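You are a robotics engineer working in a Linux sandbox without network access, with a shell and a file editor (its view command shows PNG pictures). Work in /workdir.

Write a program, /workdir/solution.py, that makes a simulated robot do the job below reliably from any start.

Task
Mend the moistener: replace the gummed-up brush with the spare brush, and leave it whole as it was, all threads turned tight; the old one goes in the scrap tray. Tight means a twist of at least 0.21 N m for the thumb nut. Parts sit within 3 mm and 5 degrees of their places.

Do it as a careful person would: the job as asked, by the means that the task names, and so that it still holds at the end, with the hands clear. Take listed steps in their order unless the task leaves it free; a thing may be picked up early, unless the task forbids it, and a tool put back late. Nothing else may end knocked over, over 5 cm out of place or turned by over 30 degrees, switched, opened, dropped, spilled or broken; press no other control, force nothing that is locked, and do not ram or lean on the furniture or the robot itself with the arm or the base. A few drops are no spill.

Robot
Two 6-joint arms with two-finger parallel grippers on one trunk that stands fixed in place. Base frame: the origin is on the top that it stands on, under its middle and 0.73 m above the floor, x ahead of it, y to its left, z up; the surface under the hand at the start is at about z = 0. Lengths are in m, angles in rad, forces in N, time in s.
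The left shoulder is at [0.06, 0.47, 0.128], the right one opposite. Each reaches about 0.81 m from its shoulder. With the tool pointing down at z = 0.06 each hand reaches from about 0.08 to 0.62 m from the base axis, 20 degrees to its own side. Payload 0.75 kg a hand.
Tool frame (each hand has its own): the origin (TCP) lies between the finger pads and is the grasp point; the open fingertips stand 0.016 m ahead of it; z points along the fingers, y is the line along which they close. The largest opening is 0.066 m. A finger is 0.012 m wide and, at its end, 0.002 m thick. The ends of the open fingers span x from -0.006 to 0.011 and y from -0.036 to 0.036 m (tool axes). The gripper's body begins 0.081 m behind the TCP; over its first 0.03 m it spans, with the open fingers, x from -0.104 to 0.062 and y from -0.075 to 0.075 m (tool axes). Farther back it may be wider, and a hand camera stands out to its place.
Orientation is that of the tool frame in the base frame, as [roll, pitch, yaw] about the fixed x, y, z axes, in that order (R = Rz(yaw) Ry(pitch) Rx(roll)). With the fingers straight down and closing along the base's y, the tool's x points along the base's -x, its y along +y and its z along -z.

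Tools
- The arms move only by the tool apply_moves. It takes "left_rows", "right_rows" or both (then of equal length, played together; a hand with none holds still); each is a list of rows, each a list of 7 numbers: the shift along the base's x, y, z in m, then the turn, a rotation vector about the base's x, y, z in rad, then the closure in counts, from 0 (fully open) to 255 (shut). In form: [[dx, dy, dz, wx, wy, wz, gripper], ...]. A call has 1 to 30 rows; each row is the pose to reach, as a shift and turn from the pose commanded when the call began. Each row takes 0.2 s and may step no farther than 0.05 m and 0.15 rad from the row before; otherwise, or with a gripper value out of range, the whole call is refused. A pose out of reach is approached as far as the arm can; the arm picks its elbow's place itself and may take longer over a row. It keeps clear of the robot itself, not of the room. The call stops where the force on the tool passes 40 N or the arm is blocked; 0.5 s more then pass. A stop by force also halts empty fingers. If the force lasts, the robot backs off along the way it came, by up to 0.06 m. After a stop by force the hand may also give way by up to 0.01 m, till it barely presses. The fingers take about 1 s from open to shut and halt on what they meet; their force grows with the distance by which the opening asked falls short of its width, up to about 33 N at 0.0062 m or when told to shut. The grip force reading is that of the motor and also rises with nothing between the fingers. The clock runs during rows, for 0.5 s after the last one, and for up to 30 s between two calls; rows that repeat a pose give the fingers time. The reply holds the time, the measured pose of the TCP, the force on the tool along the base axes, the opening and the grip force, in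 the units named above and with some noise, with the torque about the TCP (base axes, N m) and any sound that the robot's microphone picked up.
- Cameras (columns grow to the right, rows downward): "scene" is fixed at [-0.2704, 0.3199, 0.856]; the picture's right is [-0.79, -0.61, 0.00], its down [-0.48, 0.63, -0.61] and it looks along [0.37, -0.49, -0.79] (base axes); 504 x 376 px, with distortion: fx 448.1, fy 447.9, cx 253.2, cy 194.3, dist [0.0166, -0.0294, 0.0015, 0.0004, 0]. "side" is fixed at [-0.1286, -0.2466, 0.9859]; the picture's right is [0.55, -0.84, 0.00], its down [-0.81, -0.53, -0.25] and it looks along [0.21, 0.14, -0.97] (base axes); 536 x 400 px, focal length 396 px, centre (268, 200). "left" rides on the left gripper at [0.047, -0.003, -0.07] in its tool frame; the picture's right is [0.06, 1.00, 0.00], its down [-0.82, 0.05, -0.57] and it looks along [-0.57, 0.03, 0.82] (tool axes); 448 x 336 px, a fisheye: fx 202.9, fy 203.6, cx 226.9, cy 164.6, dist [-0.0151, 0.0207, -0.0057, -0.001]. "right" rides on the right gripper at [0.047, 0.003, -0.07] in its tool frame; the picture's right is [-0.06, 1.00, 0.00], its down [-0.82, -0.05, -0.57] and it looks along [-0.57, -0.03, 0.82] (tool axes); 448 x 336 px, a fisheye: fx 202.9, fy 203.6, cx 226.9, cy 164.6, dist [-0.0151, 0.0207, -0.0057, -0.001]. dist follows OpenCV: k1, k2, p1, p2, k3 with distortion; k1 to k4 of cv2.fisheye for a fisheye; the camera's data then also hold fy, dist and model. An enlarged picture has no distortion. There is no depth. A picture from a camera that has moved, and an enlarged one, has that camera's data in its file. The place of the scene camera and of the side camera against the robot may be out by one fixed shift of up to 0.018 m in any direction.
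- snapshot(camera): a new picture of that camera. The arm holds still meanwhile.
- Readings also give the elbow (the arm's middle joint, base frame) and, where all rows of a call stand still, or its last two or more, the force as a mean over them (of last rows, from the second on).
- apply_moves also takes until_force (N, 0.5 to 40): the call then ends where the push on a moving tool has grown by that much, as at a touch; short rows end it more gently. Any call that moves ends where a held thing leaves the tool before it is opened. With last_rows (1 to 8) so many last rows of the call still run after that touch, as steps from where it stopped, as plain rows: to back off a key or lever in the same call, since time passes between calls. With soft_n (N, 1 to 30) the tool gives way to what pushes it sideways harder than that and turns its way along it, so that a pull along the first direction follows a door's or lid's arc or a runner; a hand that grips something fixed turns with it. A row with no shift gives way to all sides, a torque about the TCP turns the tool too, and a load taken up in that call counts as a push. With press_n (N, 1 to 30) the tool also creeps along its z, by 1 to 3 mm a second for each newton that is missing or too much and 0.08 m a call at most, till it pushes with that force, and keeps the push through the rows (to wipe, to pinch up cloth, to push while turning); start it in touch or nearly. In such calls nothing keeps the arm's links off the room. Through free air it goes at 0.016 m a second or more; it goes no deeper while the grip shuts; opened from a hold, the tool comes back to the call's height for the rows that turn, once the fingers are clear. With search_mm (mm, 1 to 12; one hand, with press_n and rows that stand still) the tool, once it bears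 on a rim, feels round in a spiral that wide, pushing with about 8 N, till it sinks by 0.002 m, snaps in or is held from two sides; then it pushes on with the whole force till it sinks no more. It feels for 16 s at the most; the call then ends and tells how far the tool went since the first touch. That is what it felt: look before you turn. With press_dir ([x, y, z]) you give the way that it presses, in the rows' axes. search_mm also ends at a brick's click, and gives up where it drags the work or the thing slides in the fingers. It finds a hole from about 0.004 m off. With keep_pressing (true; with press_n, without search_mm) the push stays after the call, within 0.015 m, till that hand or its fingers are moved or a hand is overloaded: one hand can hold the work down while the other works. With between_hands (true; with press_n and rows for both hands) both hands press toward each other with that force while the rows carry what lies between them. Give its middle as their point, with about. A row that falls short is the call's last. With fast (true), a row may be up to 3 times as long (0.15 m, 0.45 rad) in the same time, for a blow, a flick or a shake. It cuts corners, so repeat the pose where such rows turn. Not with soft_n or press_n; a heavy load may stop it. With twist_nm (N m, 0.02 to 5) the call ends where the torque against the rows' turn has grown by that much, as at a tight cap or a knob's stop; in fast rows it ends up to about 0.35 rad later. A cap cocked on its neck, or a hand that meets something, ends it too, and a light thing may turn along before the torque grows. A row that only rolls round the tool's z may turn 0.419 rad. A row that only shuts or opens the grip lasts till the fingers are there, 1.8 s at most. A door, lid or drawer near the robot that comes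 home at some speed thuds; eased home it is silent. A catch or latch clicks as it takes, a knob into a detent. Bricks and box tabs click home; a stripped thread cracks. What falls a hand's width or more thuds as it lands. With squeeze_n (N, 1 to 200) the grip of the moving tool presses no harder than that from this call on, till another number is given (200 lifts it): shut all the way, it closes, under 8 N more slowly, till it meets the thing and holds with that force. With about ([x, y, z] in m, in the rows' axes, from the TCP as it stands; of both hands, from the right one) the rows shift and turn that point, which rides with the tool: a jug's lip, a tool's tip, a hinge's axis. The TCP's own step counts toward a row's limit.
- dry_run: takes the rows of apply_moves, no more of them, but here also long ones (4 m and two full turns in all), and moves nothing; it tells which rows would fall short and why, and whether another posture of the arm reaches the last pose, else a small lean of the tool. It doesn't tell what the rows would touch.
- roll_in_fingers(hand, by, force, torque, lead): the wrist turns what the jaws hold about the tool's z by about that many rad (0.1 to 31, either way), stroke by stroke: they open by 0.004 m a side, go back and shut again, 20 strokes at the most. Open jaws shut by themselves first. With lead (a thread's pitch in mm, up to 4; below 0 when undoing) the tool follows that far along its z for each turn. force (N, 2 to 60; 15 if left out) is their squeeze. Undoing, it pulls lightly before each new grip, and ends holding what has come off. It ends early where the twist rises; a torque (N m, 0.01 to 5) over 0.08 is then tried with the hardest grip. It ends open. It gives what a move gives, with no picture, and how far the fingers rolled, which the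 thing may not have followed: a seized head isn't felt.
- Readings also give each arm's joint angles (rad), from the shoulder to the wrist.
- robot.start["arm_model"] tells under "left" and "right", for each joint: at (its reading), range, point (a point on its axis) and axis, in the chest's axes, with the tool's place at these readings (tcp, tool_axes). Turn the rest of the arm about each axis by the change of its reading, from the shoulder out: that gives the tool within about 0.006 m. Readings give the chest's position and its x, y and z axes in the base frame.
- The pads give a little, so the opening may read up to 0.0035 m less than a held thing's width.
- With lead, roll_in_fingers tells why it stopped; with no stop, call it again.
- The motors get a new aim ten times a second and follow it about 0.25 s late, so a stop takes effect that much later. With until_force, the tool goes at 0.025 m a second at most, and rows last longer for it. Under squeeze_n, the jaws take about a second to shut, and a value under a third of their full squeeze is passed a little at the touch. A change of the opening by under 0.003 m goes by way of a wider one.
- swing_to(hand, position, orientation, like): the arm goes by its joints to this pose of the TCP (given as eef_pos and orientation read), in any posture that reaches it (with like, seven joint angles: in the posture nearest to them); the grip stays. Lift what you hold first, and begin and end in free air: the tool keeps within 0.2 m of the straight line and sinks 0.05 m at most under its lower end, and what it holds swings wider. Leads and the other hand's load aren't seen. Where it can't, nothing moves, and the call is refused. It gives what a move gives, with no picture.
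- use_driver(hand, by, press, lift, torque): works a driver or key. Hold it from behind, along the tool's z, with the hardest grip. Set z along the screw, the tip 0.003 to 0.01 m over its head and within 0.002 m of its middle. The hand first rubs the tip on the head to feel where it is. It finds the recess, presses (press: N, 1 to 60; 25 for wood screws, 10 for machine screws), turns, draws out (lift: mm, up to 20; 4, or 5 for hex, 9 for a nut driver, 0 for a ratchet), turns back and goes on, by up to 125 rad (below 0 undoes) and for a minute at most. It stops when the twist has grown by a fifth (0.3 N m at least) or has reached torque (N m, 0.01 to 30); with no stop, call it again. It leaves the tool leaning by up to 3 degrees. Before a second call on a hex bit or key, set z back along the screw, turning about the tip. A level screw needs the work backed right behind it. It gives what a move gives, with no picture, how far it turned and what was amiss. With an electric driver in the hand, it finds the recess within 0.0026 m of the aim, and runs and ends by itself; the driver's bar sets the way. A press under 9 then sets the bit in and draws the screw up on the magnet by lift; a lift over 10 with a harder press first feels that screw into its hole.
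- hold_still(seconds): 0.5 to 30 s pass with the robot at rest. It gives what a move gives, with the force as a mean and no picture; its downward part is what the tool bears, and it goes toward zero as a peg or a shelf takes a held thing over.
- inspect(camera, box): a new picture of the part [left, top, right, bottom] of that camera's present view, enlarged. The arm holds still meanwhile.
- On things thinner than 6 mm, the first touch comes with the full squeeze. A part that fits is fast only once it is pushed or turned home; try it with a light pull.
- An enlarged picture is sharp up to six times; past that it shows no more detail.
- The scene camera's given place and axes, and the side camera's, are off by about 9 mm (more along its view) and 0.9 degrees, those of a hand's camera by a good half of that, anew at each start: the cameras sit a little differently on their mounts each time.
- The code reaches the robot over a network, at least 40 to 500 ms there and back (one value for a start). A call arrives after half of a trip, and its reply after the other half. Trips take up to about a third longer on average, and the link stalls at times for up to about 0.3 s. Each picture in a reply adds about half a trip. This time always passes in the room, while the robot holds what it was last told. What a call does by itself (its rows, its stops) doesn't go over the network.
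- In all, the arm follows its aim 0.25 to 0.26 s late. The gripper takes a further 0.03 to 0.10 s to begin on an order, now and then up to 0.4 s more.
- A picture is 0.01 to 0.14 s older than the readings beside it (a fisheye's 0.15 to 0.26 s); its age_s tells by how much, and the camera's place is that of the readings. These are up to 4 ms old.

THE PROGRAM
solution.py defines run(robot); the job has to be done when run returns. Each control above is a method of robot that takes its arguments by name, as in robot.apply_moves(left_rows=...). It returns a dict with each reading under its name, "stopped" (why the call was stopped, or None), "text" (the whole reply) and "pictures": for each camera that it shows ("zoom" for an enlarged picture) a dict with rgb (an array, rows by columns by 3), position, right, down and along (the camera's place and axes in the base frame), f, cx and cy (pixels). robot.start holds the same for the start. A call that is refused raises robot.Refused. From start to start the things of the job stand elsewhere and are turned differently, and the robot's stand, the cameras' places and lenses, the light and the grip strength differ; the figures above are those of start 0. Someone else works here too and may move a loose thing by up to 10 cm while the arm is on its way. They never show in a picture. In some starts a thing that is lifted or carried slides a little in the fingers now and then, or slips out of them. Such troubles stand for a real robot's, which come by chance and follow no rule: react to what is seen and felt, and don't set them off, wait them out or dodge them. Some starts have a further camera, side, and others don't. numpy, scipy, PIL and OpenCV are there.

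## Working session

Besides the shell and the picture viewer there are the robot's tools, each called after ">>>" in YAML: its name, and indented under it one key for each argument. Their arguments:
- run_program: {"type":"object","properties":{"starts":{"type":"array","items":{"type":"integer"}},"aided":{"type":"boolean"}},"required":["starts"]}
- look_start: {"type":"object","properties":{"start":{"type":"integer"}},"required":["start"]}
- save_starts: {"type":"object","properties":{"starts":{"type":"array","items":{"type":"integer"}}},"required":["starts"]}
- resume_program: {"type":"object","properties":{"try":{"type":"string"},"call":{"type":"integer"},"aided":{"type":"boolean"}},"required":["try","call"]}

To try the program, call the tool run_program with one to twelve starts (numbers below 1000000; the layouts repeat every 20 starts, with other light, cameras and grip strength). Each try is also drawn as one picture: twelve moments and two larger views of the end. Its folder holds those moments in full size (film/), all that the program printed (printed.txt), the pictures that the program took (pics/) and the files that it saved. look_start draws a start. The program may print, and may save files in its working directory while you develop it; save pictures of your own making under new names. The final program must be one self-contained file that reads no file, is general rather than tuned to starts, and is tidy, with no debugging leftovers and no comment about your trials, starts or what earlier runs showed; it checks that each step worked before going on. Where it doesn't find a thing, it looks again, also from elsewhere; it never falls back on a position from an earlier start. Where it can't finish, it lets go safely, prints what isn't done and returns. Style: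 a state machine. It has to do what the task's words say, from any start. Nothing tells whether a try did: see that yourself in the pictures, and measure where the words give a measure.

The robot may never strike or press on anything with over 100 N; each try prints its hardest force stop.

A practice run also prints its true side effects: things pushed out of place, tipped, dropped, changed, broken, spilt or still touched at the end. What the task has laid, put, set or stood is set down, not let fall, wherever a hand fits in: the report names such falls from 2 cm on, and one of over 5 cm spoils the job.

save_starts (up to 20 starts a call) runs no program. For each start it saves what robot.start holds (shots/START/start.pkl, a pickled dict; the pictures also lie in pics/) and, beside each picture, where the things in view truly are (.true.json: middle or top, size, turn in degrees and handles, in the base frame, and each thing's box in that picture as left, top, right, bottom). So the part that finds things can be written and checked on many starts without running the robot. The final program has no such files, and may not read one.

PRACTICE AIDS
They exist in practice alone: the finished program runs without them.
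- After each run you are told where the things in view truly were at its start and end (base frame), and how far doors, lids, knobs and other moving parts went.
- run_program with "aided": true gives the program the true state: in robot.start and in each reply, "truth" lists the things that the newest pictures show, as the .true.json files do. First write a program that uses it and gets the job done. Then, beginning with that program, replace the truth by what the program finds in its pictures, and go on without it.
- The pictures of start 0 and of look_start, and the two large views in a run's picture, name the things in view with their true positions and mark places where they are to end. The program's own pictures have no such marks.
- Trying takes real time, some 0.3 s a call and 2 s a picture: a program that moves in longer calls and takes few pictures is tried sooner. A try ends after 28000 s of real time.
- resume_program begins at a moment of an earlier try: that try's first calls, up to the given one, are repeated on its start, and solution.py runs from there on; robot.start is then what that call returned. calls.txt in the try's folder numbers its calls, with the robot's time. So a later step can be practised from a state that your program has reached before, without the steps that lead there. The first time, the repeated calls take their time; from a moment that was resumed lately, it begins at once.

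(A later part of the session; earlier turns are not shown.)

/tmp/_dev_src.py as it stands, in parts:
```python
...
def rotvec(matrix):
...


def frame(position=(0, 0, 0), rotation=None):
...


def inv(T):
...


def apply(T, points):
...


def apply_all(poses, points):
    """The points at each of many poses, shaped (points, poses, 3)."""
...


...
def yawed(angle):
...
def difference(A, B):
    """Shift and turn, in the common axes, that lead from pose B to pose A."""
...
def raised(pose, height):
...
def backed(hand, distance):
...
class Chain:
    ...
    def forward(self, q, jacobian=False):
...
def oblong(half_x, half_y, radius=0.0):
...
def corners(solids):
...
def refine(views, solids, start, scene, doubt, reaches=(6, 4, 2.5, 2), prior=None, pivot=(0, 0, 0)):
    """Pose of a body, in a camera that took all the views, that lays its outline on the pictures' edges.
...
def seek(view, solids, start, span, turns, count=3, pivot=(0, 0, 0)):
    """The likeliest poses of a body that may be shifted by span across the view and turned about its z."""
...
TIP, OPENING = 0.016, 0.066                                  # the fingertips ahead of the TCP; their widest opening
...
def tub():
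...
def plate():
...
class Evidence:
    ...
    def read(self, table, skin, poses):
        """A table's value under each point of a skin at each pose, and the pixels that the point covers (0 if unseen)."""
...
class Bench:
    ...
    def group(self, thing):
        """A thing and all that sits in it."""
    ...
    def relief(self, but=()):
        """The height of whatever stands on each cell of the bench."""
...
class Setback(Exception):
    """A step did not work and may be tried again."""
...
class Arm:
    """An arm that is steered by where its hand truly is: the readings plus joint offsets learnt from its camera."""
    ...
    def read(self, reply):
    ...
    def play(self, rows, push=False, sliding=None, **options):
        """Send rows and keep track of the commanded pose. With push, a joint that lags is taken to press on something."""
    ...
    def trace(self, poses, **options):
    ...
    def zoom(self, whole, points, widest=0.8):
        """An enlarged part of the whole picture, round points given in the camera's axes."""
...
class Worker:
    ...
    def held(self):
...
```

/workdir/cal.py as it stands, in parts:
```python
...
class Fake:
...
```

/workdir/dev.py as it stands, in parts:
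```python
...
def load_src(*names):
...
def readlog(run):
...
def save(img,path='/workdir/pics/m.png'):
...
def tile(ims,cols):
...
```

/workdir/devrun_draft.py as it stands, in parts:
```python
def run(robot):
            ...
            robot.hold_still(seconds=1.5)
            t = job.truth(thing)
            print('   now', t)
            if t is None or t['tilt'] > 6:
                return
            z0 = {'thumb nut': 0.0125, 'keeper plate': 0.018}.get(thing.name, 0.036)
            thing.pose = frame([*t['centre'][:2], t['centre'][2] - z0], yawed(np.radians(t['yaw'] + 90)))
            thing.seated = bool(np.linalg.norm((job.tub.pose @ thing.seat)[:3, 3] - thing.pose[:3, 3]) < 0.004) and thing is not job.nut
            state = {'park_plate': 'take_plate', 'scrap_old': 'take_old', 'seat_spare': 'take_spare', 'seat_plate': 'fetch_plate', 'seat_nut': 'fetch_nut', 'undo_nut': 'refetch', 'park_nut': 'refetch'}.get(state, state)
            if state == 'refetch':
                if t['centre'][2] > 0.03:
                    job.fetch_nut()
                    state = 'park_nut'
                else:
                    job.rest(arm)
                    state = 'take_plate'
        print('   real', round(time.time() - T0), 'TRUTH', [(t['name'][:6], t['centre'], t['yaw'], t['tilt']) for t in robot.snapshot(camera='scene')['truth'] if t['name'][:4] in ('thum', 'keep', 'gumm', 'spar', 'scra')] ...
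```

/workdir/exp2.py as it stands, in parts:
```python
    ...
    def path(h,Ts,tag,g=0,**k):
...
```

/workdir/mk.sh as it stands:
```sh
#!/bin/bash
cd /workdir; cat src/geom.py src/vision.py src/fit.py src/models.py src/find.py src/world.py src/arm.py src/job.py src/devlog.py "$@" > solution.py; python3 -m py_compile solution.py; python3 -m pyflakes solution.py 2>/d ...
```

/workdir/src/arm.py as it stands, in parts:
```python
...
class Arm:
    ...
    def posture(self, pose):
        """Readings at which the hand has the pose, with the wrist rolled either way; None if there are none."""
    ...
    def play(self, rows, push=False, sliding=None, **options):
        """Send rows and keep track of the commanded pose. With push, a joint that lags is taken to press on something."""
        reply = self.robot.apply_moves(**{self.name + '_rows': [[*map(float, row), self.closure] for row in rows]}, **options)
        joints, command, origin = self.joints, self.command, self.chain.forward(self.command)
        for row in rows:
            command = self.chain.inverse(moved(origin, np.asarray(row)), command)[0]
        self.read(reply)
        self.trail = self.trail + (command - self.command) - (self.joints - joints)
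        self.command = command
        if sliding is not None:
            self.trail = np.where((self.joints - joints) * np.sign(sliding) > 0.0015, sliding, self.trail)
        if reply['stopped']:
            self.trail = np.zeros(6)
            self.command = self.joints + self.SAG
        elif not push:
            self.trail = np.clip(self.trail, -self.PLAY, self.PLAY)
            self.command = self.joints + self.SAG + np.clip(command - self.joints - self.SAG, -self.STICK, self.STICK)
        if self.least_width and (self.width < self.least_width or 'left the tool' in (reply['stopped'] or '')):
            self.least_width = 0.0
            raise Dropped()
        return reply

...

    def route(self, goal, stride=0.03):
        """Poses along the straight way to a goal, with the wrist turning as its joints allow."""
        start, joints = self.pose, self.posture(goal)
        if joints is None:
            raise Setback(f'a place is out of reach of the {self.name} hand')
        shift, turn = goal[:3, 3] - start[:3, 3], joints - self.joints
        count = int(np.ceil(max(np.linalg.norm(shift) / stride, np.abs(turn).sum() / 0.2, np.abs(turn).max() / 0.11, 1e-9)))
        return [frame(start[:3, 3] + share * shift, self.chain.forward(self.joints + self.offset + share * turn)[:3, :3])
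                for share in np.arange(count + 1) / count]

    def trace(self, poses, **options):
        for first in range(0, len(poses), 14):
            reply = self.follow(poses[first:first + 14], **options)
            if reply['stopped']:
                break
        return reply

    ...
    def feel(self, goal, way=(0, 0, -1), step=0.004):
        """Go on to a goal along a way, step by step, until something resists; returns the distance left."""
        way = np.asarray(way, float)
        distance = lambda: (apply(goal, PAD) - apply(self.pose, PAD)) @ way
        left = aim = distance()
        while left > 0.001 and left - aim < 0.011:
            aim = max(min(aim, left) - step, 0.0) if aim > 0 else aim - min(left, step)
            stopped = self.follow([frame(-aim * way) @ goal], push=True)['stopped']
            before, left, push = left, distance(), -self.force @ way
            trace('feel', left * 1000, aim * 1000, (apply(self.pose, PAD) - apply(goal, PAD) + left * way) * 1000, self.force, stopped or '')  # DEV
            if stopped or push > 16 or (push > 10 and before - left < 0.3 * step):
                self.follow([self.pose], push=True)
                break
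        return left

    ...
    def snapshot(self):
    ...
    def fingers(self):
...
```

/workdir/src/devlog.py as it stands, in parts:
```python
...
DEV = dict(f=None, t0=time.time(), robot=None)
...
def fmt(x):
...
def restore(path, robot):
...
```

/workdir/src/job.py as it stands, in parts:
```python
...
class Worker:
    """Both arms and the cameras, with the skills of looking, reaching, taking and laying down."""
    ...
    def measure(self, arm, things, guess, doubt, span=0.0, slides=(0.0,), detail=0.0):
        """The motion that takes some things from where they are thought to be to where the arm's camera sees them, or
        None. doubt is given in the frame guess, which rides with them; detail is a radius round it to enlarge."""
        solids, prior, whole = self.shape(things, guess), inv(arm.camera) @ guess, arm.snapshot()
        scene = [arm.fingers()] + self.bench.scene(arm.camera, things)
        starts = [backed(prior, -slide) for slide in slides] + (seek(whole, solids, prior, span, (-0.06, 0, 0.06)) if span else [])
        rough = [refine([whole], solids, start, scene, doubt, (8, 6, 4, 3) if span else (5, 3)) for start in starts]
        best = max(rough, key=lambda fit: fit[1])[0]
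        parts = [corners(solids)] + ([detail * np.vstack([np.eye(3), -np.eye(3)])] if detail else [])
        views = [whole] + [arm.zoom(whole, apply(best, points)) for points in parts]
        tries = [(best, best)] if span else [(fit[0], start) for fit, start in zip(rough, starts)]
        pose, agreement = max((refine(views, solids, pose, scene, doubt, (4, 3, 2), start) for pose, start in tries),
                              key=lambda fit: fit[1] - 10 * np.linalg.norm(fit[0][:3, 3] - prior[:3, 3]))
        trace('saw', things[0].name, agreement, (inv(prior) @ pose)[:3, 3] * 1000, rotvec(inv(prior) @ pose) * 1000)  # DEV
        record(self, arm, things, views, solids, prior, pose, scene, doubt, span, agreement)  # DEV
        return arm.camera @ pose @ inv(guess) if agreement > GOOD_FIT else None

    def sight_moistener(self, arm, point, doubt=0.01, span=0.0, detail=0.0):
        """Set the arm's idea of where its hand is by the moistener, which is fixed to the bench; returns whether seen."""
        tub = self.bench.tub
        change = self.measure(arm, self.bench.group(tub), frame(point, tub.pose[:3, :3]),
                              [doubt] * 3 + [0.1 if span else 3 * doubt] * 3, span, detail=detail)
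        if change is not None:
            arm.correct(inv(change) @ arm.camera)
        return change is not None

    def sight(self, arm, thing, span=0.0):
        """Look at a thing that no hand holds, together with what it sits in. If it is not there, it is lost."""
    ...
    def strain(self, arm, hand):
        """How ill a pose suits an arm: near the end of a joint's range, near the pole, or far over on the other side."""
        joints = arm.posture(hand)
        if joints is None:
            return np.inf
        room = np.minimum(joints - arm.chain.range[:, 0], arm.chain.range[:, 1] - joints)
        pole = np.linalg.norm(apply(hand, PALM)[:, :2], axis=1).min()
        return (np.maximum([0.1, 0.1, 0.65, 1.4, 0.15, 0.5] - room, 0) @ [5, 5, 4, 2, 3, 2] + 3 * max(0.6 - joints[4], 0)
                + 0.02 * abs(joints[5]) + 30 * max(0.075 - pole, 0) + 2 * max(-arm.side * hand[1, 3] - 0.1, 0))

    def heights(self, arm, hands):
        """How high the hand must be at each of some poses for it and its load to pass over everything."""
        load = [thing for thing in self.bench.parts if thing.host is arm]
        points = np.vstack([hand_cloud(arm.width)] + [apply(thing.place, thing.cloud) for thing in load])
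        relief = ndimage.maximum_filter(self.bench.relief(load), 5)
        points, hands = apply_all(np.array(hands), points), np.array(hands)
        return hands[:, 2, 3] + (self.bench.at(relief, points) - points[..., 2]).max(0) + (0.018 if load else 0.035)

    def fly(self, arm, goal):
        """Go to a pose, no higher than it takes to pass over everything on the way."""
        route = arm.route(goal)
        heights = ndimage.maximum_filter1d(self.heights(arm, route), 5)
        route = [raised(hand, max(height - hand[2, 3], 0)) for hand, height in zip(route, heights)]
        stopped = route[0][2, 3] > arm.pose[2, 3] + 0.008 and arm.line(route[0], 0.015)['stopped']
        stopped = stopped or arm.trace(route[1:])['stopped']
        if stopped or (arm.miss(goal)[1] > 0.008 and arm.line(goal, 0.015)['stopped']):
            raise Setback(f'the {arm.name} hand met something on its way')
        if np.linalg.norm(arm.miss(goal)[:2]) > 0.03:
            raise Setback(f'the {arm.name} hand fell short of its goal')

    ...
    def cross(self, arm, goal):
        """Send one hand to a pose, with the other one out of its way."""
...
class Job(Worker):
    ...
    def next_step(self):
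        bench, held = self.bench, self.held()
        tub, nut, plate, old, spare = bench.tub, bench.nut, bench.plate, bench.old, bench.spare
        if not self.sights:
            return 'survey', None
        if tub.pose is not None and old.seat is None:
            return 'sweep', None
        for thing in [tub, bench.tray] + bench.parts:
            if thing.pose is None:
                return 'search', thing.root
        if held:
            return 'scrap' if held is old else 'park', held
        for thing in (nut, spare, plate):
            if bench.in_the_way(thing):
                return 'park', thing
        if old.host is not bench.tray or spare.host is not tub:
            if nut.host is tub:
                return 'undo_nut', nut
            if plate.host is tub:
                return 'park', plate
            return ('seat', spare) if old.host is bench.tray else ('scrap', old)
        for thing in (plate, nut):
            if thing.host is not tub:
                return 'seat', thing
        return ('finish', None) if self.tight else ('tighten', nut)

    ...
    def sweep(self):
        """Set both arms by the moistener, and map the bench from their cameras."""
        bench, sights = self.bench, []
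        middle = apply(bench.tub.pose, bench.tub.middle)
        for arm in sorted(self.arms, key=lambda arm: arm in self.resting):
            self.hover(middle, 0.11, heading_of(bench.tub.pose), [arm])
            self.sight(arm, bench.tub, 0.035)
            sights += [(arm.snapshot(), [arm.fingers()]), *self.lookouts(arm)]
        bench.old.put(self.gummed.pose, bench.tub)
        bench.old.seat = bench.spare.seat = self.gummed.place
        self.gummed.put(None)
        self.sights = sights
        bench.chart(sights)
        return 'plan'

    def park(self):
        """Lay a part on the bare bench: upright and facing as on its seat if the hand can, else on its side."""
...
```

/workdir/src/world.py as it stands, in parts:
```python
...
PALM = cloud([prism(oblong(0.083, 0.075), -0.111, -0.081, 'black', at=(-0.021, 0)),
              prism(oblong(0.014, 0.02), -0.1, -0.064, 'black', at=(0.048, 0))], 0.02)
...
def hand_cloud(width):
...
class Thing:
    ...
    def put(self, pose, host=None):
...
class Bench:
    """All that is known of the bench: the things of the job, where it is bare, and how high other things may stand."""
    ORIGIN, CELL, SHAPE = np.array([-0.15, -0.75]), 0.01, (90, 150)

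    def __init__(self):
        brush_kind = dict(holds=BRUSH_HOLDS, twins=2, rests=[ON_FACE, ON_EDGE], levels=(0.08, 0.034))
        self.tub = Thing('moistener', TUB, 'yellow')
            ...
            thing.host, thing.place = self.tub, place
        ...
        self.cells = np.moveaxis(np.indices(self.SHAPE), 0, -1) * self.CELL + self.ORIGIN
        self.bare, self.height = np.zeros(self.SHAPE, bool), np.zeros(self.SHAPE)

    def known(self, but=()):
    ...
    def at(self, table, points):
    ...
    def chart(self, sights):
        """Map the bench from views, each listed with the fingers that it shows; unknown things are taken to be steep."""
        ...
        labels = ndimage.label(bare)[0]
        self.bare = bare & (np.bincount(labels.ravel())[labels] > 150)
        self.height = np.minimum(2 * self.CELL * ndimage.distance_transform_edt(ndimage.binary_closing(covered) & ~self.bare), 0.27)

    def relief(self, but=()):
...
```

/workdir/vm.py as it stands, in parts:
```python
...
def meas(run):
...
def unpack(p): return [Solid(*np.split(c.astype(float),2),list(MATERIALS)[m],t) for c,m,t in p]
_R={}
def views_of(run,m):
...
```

View /workdir/pics/m.png

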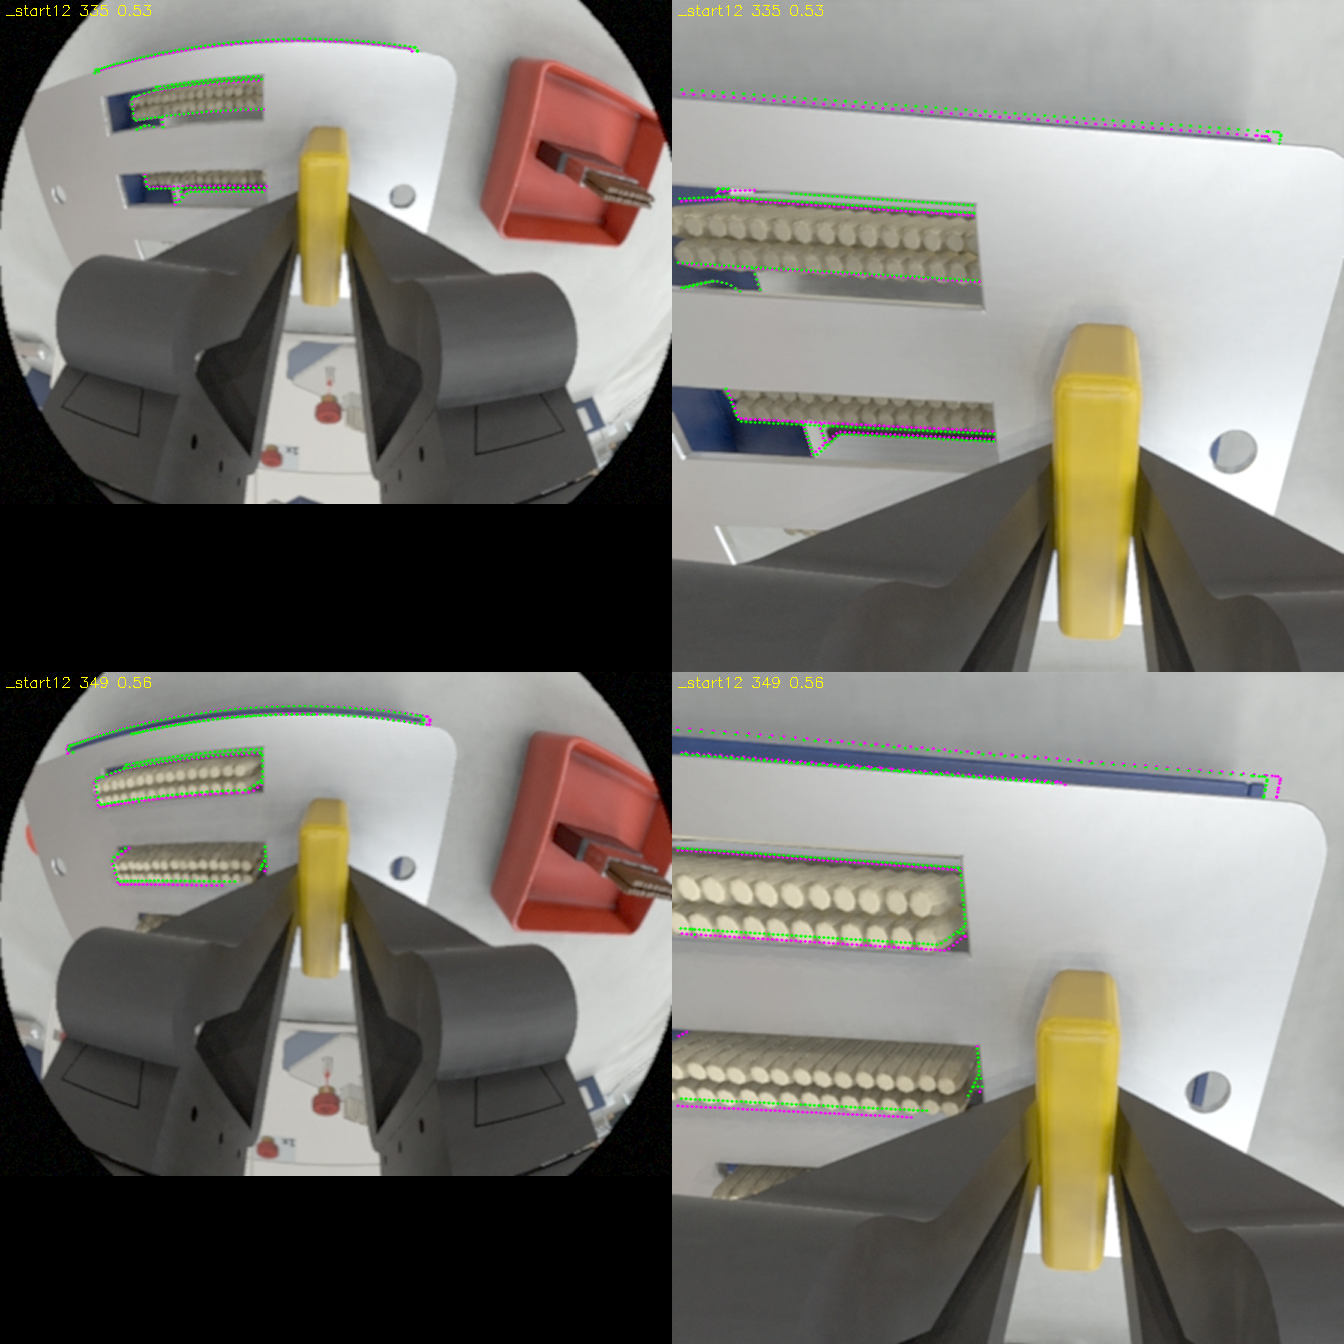

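```bash
cd /workdir && python3 - <<'EOF'
p='src/job.py'; s=open(p).read()
a=s.index("        starts = [backed(prior, -slide) for slide in slides] + (seek")
b=s.index("        trace('saw'")
s=s[:a]+'''        starts = [(backed(prior, -slide), (5, 3)) for slide in slides]
        if span:
            starts += [(start, (8, 6, 4, 3)) for start in [prior] + seek(whole, solids, prior, span, (-0.06, 0, 0.06))]
        merit = lambda fit: fit[1] - 0.03 * np.linalg.norm(difference(inv(prior) @ fit[0], np.eye(4)) / doubt)
        rough = [refine([whole], solids, start, scene, doubt, reaches) for start, reaches in starts]
        parts = [corners(solids)] + ([detail * np.vstack([np.eye(3), -np.eye(3)])] if detail else [])
        views = [whole] + [arm.zoom(whole, apply(max(rough, key=merit)[0], points)) for points in parts]
        pose, agreement = max((refine(views, solids, fit[0], scene, doubt, (4, 3, 2), start[0]) for fit, start in zip(rough, starts)), key=merit)
'''+s[b:]
s=s.replace('''        change = self.measure(arm, self.bench.group(tub), frame(point, tub.pose[:3, :3]),
                              [doubt] * 3 + [0.1 if span else 3 * doubt] * 3, span, detail=detail)
''','''        change = self.measure(arm, self.bench.group(tub), frame(point, tub.pose[:3, :3]), [doubt] * 3 + [3 * doubt] * 3, span, detail=detail)
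''')
s=s.replace('''            self.sight(arm, bench.tub, 0.035)
''','''            if not self.sight_moistener(arm, middle, 0.03, 0.035):
                raise Setback('the moistener does not look as it should')
''')
open(p,'w').write(s)
EOF
cat > t7.py <<'EOF'
from vm import *
import dev
dev.record=lambda *a:None
res=[]; dev.trace=lambda *a:res.append(a)
t0=time.time(); cnt=0
for run in sorted(glob.glob(sys.argv[1])):
    for m in meas(run):
        if m['span']==-1: continue
        sol=unpack(m['solids']); sc=[(unpack(s),p) for s,p in m['scene']]; views=views_of(run,m); z=iter(views[1:])
        doubt=list(m['doubt'])
        if m['things'][0]=='moistener' and m['span']: doubt=[0.03]*3+[0.09]*3 if m['state']=='sweep' else [0.01]*3+[0.03]*3
        class A:
            camera=np.eye(4); snapshot=lambda:views[0]; zoom=lambda *a:next(z); fingers=lambda:sc[0]
        class B: scene=lambda *a:sc[1:]
        class W: bench=B; shape=lambda *a:sol
        class T: name=m['things'][0]
        slides=(0,0.004,0.008) if m['held'] else (0,0.006) if doubt[0]==0.001 else (0.,)
        ch=Worker.measure(W,A,[T],m['prior'],doubt,m['span'],slides,0.02 if m['nviews']==3 else 0)
        r=res[-1]; old=inv(m['prior'])@m['pose']; cnt+=1
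        d=np.linalg.norm(r[3]-old[:3,3]*1000); dr=np.linalg.norm((r[4]-rotvec(old)*1000)[:2])
        if d>1.5 or dr>20: print(run[5:],m['n'],m['things'][0],m['held'],m['span'],'%.2f->%.2f'%(m['agreement'],r[2]),(old[:3,3]*1000).round(1),r[3].round(1),(rotvec(old)*1000).round(0),r[4].round(0),flush=True)
    _R.clear() if 0 else None
print(cnt,time.time()-t0)
EOF
(python3 t7.py 'runs/017_*' > /tmp/a.txt & python3 t7.py 'runs/018_start1*' > /tmp/b.txt; wait; cat /tmp/a.txt /tmp/b.txt)
```

```text
017_start15 217 scrap tray False 0.025 0.88->0.89 [-0.1 -0.1 -0.1] [-0.1  1.7 -0.1] [ 18. -10.   4.] [18. -9.  4.]
017_start15 396 keeper plate False 0.025 0.62->0.59 [1.6 0.6 0.6] [1.5 0.3 1. ] [ 50.  45. -12.] [17.  3. -9.]
339 200.47870063781738
018_start18 302 moistener False 0.025 0.65->0.78 [ 3.1 -0.   0.8] [ 3.3 -0.2 -0.6] [ -11. -139.   -0.] [ -6. -10.  -1.]
018_start19 251 spare brush True 0.0 0.66->0.72 [-0.1  0.2  0.3] [-0.9 -0.   6.4] [ 0. -2. -4.] [ 0. 11. -3.]
437 269.8758535385132
```

```bash
cd /workdir && sed -n 18,50p src/job.py && grep -v feel runs/018_start19/trace.txt | sed -n '/== seat_spare/,/== seat_plate/p' | cut -c1-150
```

```text
        return [solid for thing in things for solid in placed(thing.solids, inv(origin) @ thing.pose)]

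    def measure(self, arm, things, guess, doubt, span=0.0, slides=(0.0,), detail=0.0):
        """The motion that takes some things from where they are thought to be to where the arm's camera sees them, or
        None. doubt is given in the frame guess, which rides with them; detail is a radius round it to enlarge."""
        solids, prior, whole = self.shape(things, guess), inv(arm.camera) @ guess, arm.snapshot()
        scene = [arm.fingers()] + self.bench.scene(arm.camera, things)
        starts = [(backed(prior, -slide), (5, 3)) for slide in slides]
        if span:
            starts += [(start, (8, 6, 4, 3)) for start in [prior] + seek(whole, solids, prior, span, (-0.06, 0, 0.06))]
        merit = lambda fit: fit[1] - 0.03 * np.linalg.norm(difference(inv(prior) @ fit[0], np.eye(4)) / doubt)
        rough = [refine([whole], solids, start, scene, doubt, reaches) for start, reaches in starts]
        parts = [corners(solids)] + ([detail * np.vstack([np.eye(3), -np.eye(3)])] if detail else [])
        views = [whole] + [arm.zoom(whole, apply(max(rough, key=merit)[0], points)) for points in parts]
        pose, agreement = max((refine(views, solids, fit[0], scene, doubt, (4, 3, 2), start[0]) for fit, start in zip(rough, starts)), key=merit)
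        trace('saw', things[0].name, agreement, (inv(prior) @ pose)[:3, 3] * 1000, rotvec(inv(prior) @ pose) * 1000)  # DEV
        record(self, arm, things, views, solids, prior, pose, scene, doubt, span, agreement)  # DEV
        return arm.camera @ pose @ inv(guess) if agreement > GOOD_FIT else None

    def sight_moistener(self, arm, point, doubt=0.01, span=0.0, detail=0.0):
        """Set the arm's idea of where its hand is by the moistener, which is fixed to the bench; returns whether seen."""
        tub = self.bench.tub
        change = self.measure(arm, self.bench.group(tub), frame(point, tub.pose[:3, :3]), [doubt] * 3 + [3 * doubt] * 3, span, detail=detail)
        if change is not None:
            arm.correct(inv(change) @ arm.camera)
        return change is not None

    def sight(self, arm, thing, span=0.0):
        """Look at a thing that no hand holds, together with what it sits in. If it is not there, it is lost."""
        root, middle = thing.root, apply(thing.pose, thing.middle)
        if root is self.bench.tub:
            if not self.sight_moistener(arm, middle, span=span):
                raise Setback('the moistener does not look as it should')
217 == seat_spare real 444 cpu 34
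217 chose spare brush right 0 0.0766 [0.295 0.007 0.008] -0.00815 0
225 saw moistener 0.796 [-1.9 -0.5 -1.5] [ 8.7 -8.5 -1.3]
231 saw brush stand 0.889 [-3.5 -3.4 -1.8] [-10.8  25.9   4.6]
234 saw brush stand 0.886 [ 1.3  0.4 -1.2] [6.2 2.8 1.6]
245 took spare brush 0.0115 [-0.5 -0.4 -1.1] [ 0.2  2.3 -0.3]
251 saw spare brush 0.664 [-0.116  0.193  0.277] [ 0.2 -2.2 -4.1]
257 saw moistener 0.798 [-0.32  -0.334  0.142] [-0.2  0.7  1.8]
259 saw spare brush 0.654 [-0.2 -0.   1. ] [-0.3  3.9  3.6]
275 saw moistener 0.851 [0.9 1.8 0.1] [ 0.7 -0.2 -1.3]
277 saw spare brush 0.684 [-0.072  0.02   0.987] [-0.6 -0.3  2.4]
293 saw spare brush 0.67 [-0.1 -0.1  2.3] [ -0.6 -11.4  -1. ]
293 inserted [-0.   1.3 -3.4 12.8  0.7 -1. ]
297 saw moistener 0.833 [-0.512 -0.533 -0.744] [-3.7  0.2  0.3]
299 saw spare brush 0.694 [-0.165 -0.46  -0.349] [ 7.2 14.  -1.3]
299 == seat_plate real 563 cpu 38
```

```bash
cd /workdir && cat > cpv.py <<'EOF'
from dev import *
load_src('geom','vision','fit','models','find','world','arm','job','devlog')
from dev import *
import dev
dev.trace=lambda *a:print(' '.join(fmt(x) for x in a))
def cp(run,pat):
    f=sorted(glob.glob(f'{run}/cp_*{pat}*.pkl'))[0]
    class R: start=readlog(run)[0][2]
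    n,state,job=restore(f,R); return job
def chart_img(job,S=5):
    b=job.bench; im=np.zeros(b.SHAPE+(3,),np.uint8)
    im[b.bare]=(60,110,60); h=b.height; im[h>0]=np.stack([120+h*500,h*300,h*0],-1)[h>0].clip(0,255)
    r=b.relief()-h; im[r>0]=(80,80,220)
    return cv2.resize(im[::-1,::-1],None,fx=S,fy=S,interpolation=cv2.INTER_NEAREST)
def px(b,p,S=5):
    c=(np.asarray(p)[:2]-b.ORIGIN)/b.CELL; return int((b.SHAPE[1]-.5-c[1])*S),int((b.SHAPE[0]-.5-c[0])*S)
def leaflet(run):
    for nm,k,r in readlog(run):
        for t in r.get('truth') or []:
            if t['name']=='leaflet': return t
if __name__=='__main__':
    ims=[]
    for run in sys.argv[1:]:
        job=cp(run,'seat_plate'); im=chart_img(job); t=leaflet(run); print(t)
        o=oblong(t['size'][0]/2,t['size'][1]/2)@yawed(np.radians(t['yaw']))[:2,:2].T+t['centre'][:2]
        cv2.polylines(im,[np.array([px(job.bench,p) for p in o])],True,(255,255,255))
        ims.append(im)
    save(tile(ims,2))
EOF
python3 cpv.py runs/018_start3 runs/018_start18 runs/017_start15 runs/018_start10 | cut -c1-300
```

```text
{'name': 'leaflet', 'centre': [0.485, -0.096, 0.133], 'size': [0.42, 0.193, 0.265], 'yaw': -79.0, 'tilt': 0, 'foot_top_z': [0.0, 0.265]}
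{'name': 'leaflet', 'centre': [0.442, 0.114, 0.133], 'size': [0.42, 0.193, 0.265], 'yaw': -94.0, 'tilt': 0, 'foot_top_z': [0.0, 0.265]}
{'name': 'leaflet', 'centre': [0.421, 0.104, 0.133], 'size': [0.42, 0.193, 0.265], 'yaw': -86.0, 'tilt': 0, 'foot_top_z': [0.0, 0.265]}
{'name': 'leaflet', 'centre': [0.415, -0.13, 0.133], 'size': [0.42, 0.193, 0.265], 'yaw': -102.0, 'tilt': 0, 'foot_top_z': [0.0, 0.265]}
```

View /workdir/pics/m.png

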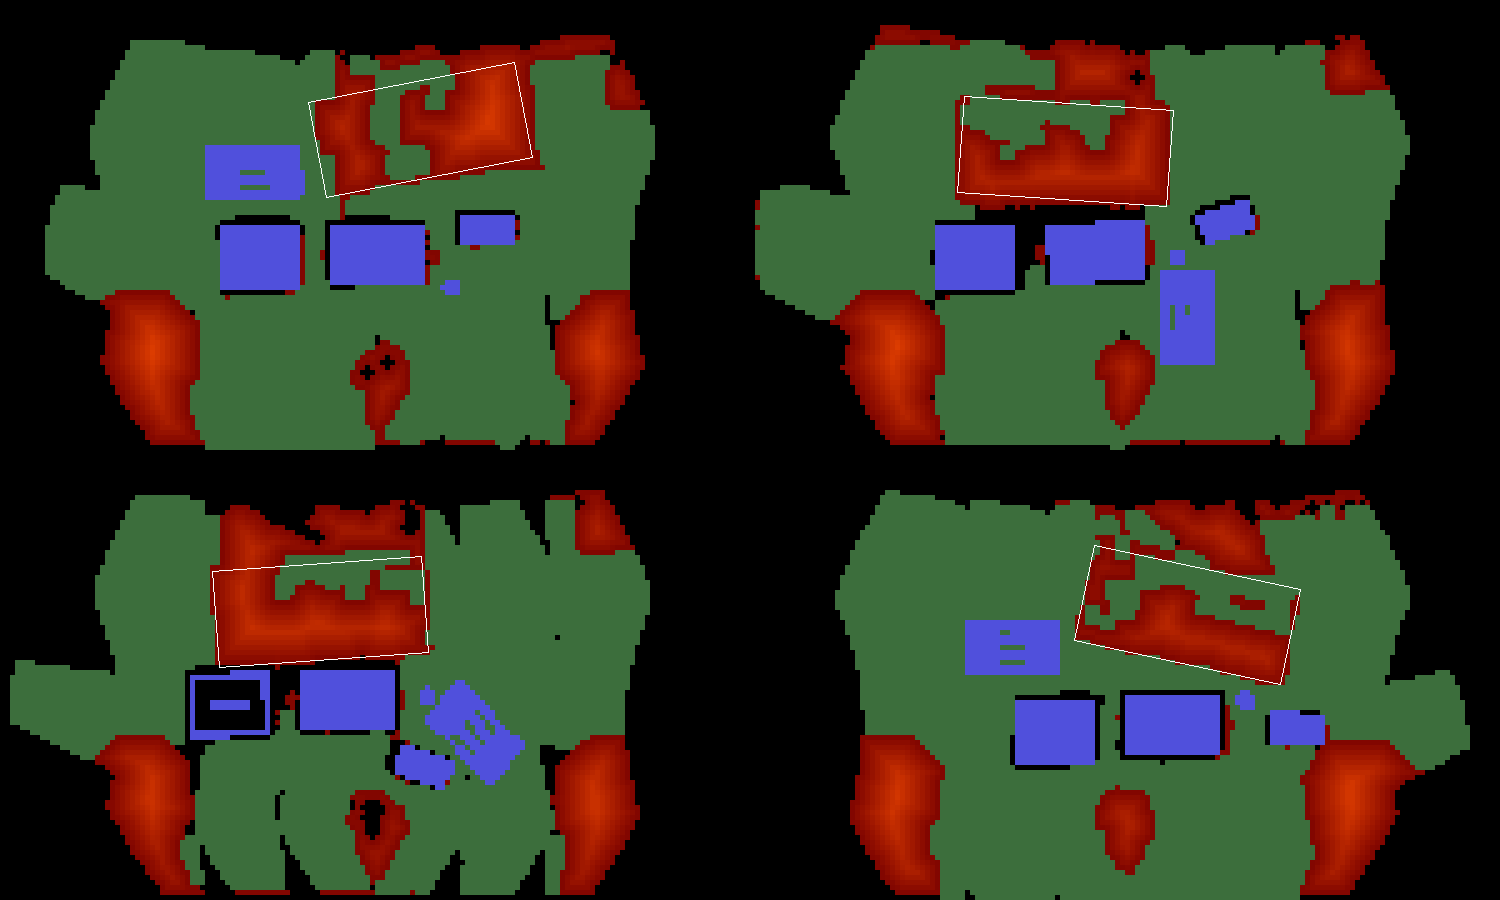

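```bash
cd /workdir && python3 - <<'EOF'
p='src/world.py'; s=open(p).read()
s=s.replace('''        self.bare, self.height = np.zeros(self.SHAPE, bool), np.zeros(self.SHAPE)
''','''        self.bare, self.height, self.nearness = np.zeros(self.SHAPE, bool), np.zeros(self.SHAPE), np.zeros(self.SHAPE)
''')
s=s.replace('''        self.bare = bare & (np.bincount(labels.ravel())[labels] > 150)
        self.height = np.minimum(2 * self.CELL * ndimage.distance_transform_edt(ndimage.binary_closing(covered) & ~self.bare), 0.27)
''','''        bare &= np.bincount(labels.ravel())[labels] > 150
        depth = lambda mask: self.CELL * ndimage.distance_transform_edt(mask)
        covered = ndimage.binary_closing(covered) & ~bare
        bulky = depth(depth(~ndimage.binary_opening(covered, np.ones((4, 4)))) < 0.07) > 0.07      # with its gaps filled
        self.bare = bare & ~bulky
        self.height = np.minimum(2 * depth(covered | bulky), self.TALLEST)
        self.nearness = depth(depth(~bulky) < 0.04)

    def intrusion(self, hands, points):
        """How far some points of a hand, at the worst of its poses, reach into the margin round bulky unknown things."""
        points = apply_all(np.array(hands), points)
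        return (self.at(self.nearness, points) * (points[..., 2] < self.TALLEST + 0.02)).max()
''')
s=s.replace('''    ORIGIN, CELL, SHAPE = np.array([-0.15, -0.75]), 0.01, (90, 150)
''','''    ORIGIN, CELL, SHAPE, TALLEST = np.array([-0.15, -0.75]), 0.01, (90, 150), 0.27
''')
open(p,'w').write(s)

p='src/arm.py'; s=open(p).read()
a=s.index("    def route(self"); b=s.index("    def trace(self")
s=s[:a]+'''    def route(self, goal, bow, stride=0.03):
        """Poses along the way to a goal, bowed aside by a share of its length, with the wrist turning as its joints allow."""
        start, joints = self.pose, self.posture(goal)
        if joints is None:
            raise Setback(f'a place is out of reach of the {self.name} hand')
        shift, turn = goal[:3, 3] - start[:3, 3], joints - self.joints
        length, aside = np.linalg.norm(shift) * np.hypot(1, np.pi * bow), bow * np.cross([0, 0, 1], shift)
        count = int(np.ceil(max(length / stride, np.abs(turn).sum() / 0.2, np.abs(turn).max() / 0.11, 1e-9)))
        return [frame(start[:3, 3] + share * shift + np.sin(np.pi * share) * aside,
                      self.chain.forward(self.joints + self.offset + share * turn)[:3, :3]) for share in np.arange(count + 1) / count]

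'''+s[b:]
s=s.replace('''        left = aim = distance()
        while left > 0.001 and left - aim < 0.011:
            aim = max(min(aim, left) - step, 0.0) if aim > 0 else aim - min(left, step)
''','''        left = aim = distance()
        push = 0.0
        while left > 0.001 and left - aim < 0.011:
            pace = step if push < 11 else 0.4 * step
            aim = max(min(aim, left) - pace, 0.0) if aim > 0 else aim - min(left, pace)
''')
s=s.replace("(push > 10 and before - left < 0.3 * step)","(push > 10 and before - left < 0.3 * pace)")
open(p,'w').write(s)

p='src/job.py'; s=open(p).read()
s=s.replace('''        """How ill a pose suits an arm: near the end of a joint's range, near the pole, or far over on the other side."""''',
'''        """How ill a pose suits an arm: near the end of a joint's range, the pole or a bulky thing, or far over on the other side."""''')
s=s.replace('''                + 0.02 * abs(joints[5]) + 30 * max(0.075 - pole, 0) + 2 * max(-arm.side * hand[1, 3] - 0.1, 0))
''','''                + 0.02 * abs(joints[5]) + 30 * max(0.075 - pole, 0) + 2 * max(-arm.side * hand[1, 3] - 0.1, 0)
                + 3 * self.bench.intrusion([hand], PALM))
''')
a=s.index("    def heights(self"); b=s.index("        heights = ndimage.maximum_filter1d")
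s=s[:a]+'''    def bulk(self, arm):
        """Points of a hand and its load, in the tool's axes."""
        return np.vstack([hand_cloud(arm.width)] + [apply(thing.place, thing.cloud) for thing in self.bench.parts if thing.host is arm])

    def heights(self, arm, hands):
        """How high the hand must be at each of some poses for it and its load to pass over everything."""
        load = [thing for thing in self.bench.parts if thing.host is arm]
        relief = ndimage.maximum_filter(self.bench.relief(load), 5)
        points, hands = apply_all(np.array(hands), self.bulk(arm)), np.array(hands)
        return hands[:, 2, 3] + (self.bench.at(relief, points) - points[..., 2]).max(0) + (0.018 if load else 0.035)

    def fly(self, arm, goal):
        """Go to a pose, round bulky things and no higher than it takes to pass over everything on the way."""
        routes = [(arm.route(goal, bow), bow) for bow in (0.0, 0.2, -0.2, 0.4, -0.4)]
        route = min((option for option in routes if not option[1] or self.strain(arm, option[0][len(option[0]) // 2]) < 1.0),
                    key=lambda option: self.bench.intrusion(option[0], self.bulk(arm)) + 0.06 * abs(option[1]))[0]
'''+s[b:]
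open(p,'w').write(s)
EOF
cat > t8.py <<'EOF'
from cpv import *
from cal import Fake
def rechart(run,job):
    # the sights of the sweep, rebuilt from the log
    R=Fake(run,0); cps=sorted(glob.glob(run+'/cp_*')); k=[i for i,f in enumerate(cps) if 'sweep' in f][0]
    a,b=(int(os.path.basename(f)[3:7]) for f in cps[k:k+2]); j=cp(run,'search_tray'); sights=[]
    for i in range(a+1,b+1):
        nm,kw,r=R.L[i]
        if nm=='apply_moves':
            for arm in j.arms: arm.read(r)
        if nm=='snapshot' and R.L[i+1][0]!='inspect':
            arm=[x for x in j.arms if x.name==kw['camera']][0]; R.n=i-1; arm.robot=R
            sights.append((arm.snapshot(),[arm.fingers()]))
    j0=cp(run,'undo_nut'); j0.bench.chart(sights)
    for n in('bare','height','nearness'): setattr(job.bench,n,getattr(j0.bench,n))
    return job
if __name__=='__main__':
  ims=[]
  for run in sys.argv[1:]:
    job=rechart(run,cp(run,'park_plate')); b=job.bench
    job.take=lambda *a:None; got=[]; job.set_down=lambda t,p:got.append(p); ch=job.choose
    def choose(*a): got.append(ch(*a)); return got[-1]
    job.choose=choose; job.park(); (arm,hold,place),_=got
    b.plate.put(place); im=chart_img(job); t=leaflet(run)
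    o=oblong(t['size'][0]/2,t['size'][1]/2)@yawed(np.radians(t['yaw']))[:2,:2].T+t['centre'][:2]
    cv2.polylines(im,[np.array([px(b,p) for p in o])],True,(255,255,255))
    arm.joints=arm.posture(raised(place,0.03)@hold.pose); b.plate.host,b.plate.place=arm,inv(hold.pose)
    seen=[]; arm.trace=lambda r:(seen.extend(r),{'stopped':None})[1]; arm.line=lambda *a:{'stopped':None}; arm.miss=lambda g:(0,0,0)
    job.fly(arm,raised(b.tub.pose@b.plate.seat,0.056)@hold.pose)
    for h in seen: cv2.polylines(im,[np.array([px(b,p) for p in apply(h,[[-.104,-.075,-.081],[-.104,.075,-.081],[.062,.075,-.081],[.062,-.075,-.081]])])],True,(255,255,0))
    ims.append(im)
  save(tile(ims,2))
EOF
python3 t8.py runs/018_start3 runs/018_start18 runs/017_start15 runs/018_start10 runs/017_start6 runs/018_start19 | cut -c1-200
```

```text
chose keeper plate left 0 0.7234885128688504 [0.4  0.24 0.  ] 0.012167205704317428 0.0
chose keeper plate left 1 1.4675163885852855 [ 0.11 -0.13  0.  ] -1.5502208103962023 0.0
chose keeper plate left 3 1.9438927903260765 [ 0.18 -0.2   0.  ] -0.7674024928023324 0.0
chose keeper plate left 0 0.8648264832796858 [0.35 0.23 0.  ] 0.005452980868053401 0.0
chose keeper plate left 0 1.0009683904125333 [0.4  0.35 0.  ] 0.0007883841870642228 0.0
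chose keeper plate left 0 0.5431015632544821 [0.16 0.06 0.  ] -0.008146609689902223 0.0
```

View /workdir/pics/m.png

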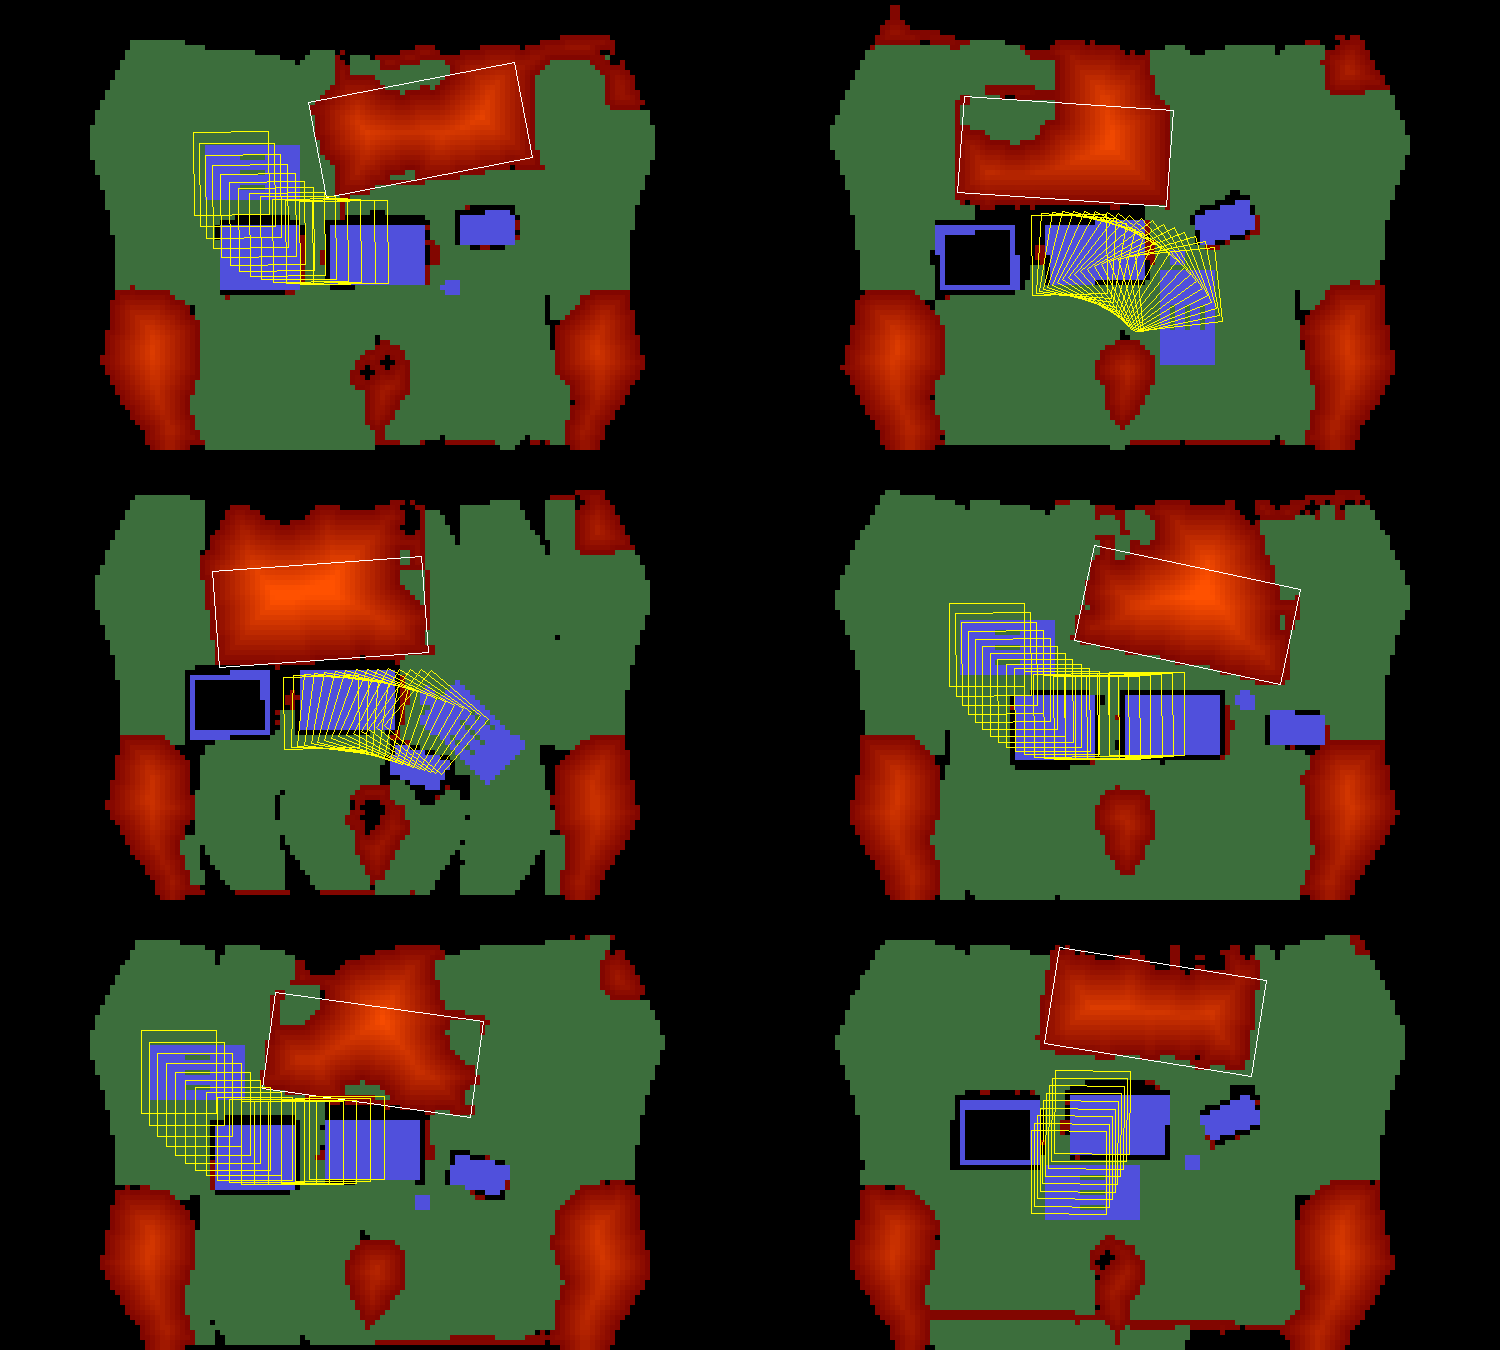

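```bash
cd /workdir && python3 - <<'EOF'
import pickle
T={}
for s in range(20):
    import json,glob
    for f in sorted(glob.glob(f'runs/01[678]_start{s}/log.pkl')):
        nm,k,r=pickle.load(open(f,'rb'))
        T[s]=[t['centre'][:2] for t in r['truth'] if t['name']=='spare brush'][0]
open('src/inject.py','w').write('''
LAYOUTS = %r
def dev_hook(job):
    spare = [t['centre'][:2] for t in job.robot.start['truth'] if t['name'] == 'spare brush'][0]
    layout = min(LAYOUTS, key=lambda s: np.linalg.norm(np.subtract(LAYOUTS[s], spare)))
    todo = list(DROPS.get(layout, ()))
    if NO_SIDE: job.robot.start = dict(job.robot.start, pictures={k: v for k, v in job.robot.start['pictures'].items() if k != 'side'})
    fly = job.fly
    def flying(arm, goal):
        thing = job.held()
        if not (todo and thing and thing.host is arm and thing is getattr(job.bench, todo[0][0]) and DEV['state'] == todo[0][1]):
            return fly(arm, goal)
        what = todo.pop(0)
        def tracing(poses, **k):
            if sys._getframe(1).f_code.co_name != 'fly':
                return Arm.trace(arm, poses, **k)
            del arm.trace
            n = int(round(what[2] * len(poses)))
            if n: arm.trace(poses[:n], **k)
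            print('INJECT', what, 'at call', job.robot.n, arm.pose[:3, 3].round(3)); trace('INJECT', what)
            wide = int(255 * (1 - (arm.width + 0.008) / OPENING))
            job.robot.apply_moves(**{arm.name + '_rows': [[0] * 6 + [wide]]})
            return arm.play([np.zeros(6)])
        arm.trace = tracing
        return fly(arm, goal)
    job.fly = flying
import sys
NO_SIDE = False
''' % T)
print(len(T))
EOF
cat > src/drops1.py <<'EOF'
DROPS = {0: [('nut','park',0.0)], 1: [('nut','park',0.6)], 2: [('plate','park',0.0)], 3: [('plate','park',0.35)],
         4: [('old','scrap',0.0)], 5: [('old','scrap',0.5)], 6: [('spare','seat',0.0)], 7: [('spare','seat',0.6)],
         8: [('spare','seat',1.0)], 9: [('plate','seat',0.7)], 10: [('nut','seat',1.0)], 11: [('old','scrap',0.8)]}
EOF
./mk.sh src/inject.py src/drops1.py
```

```text
20
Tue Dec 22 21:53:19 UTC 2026
```

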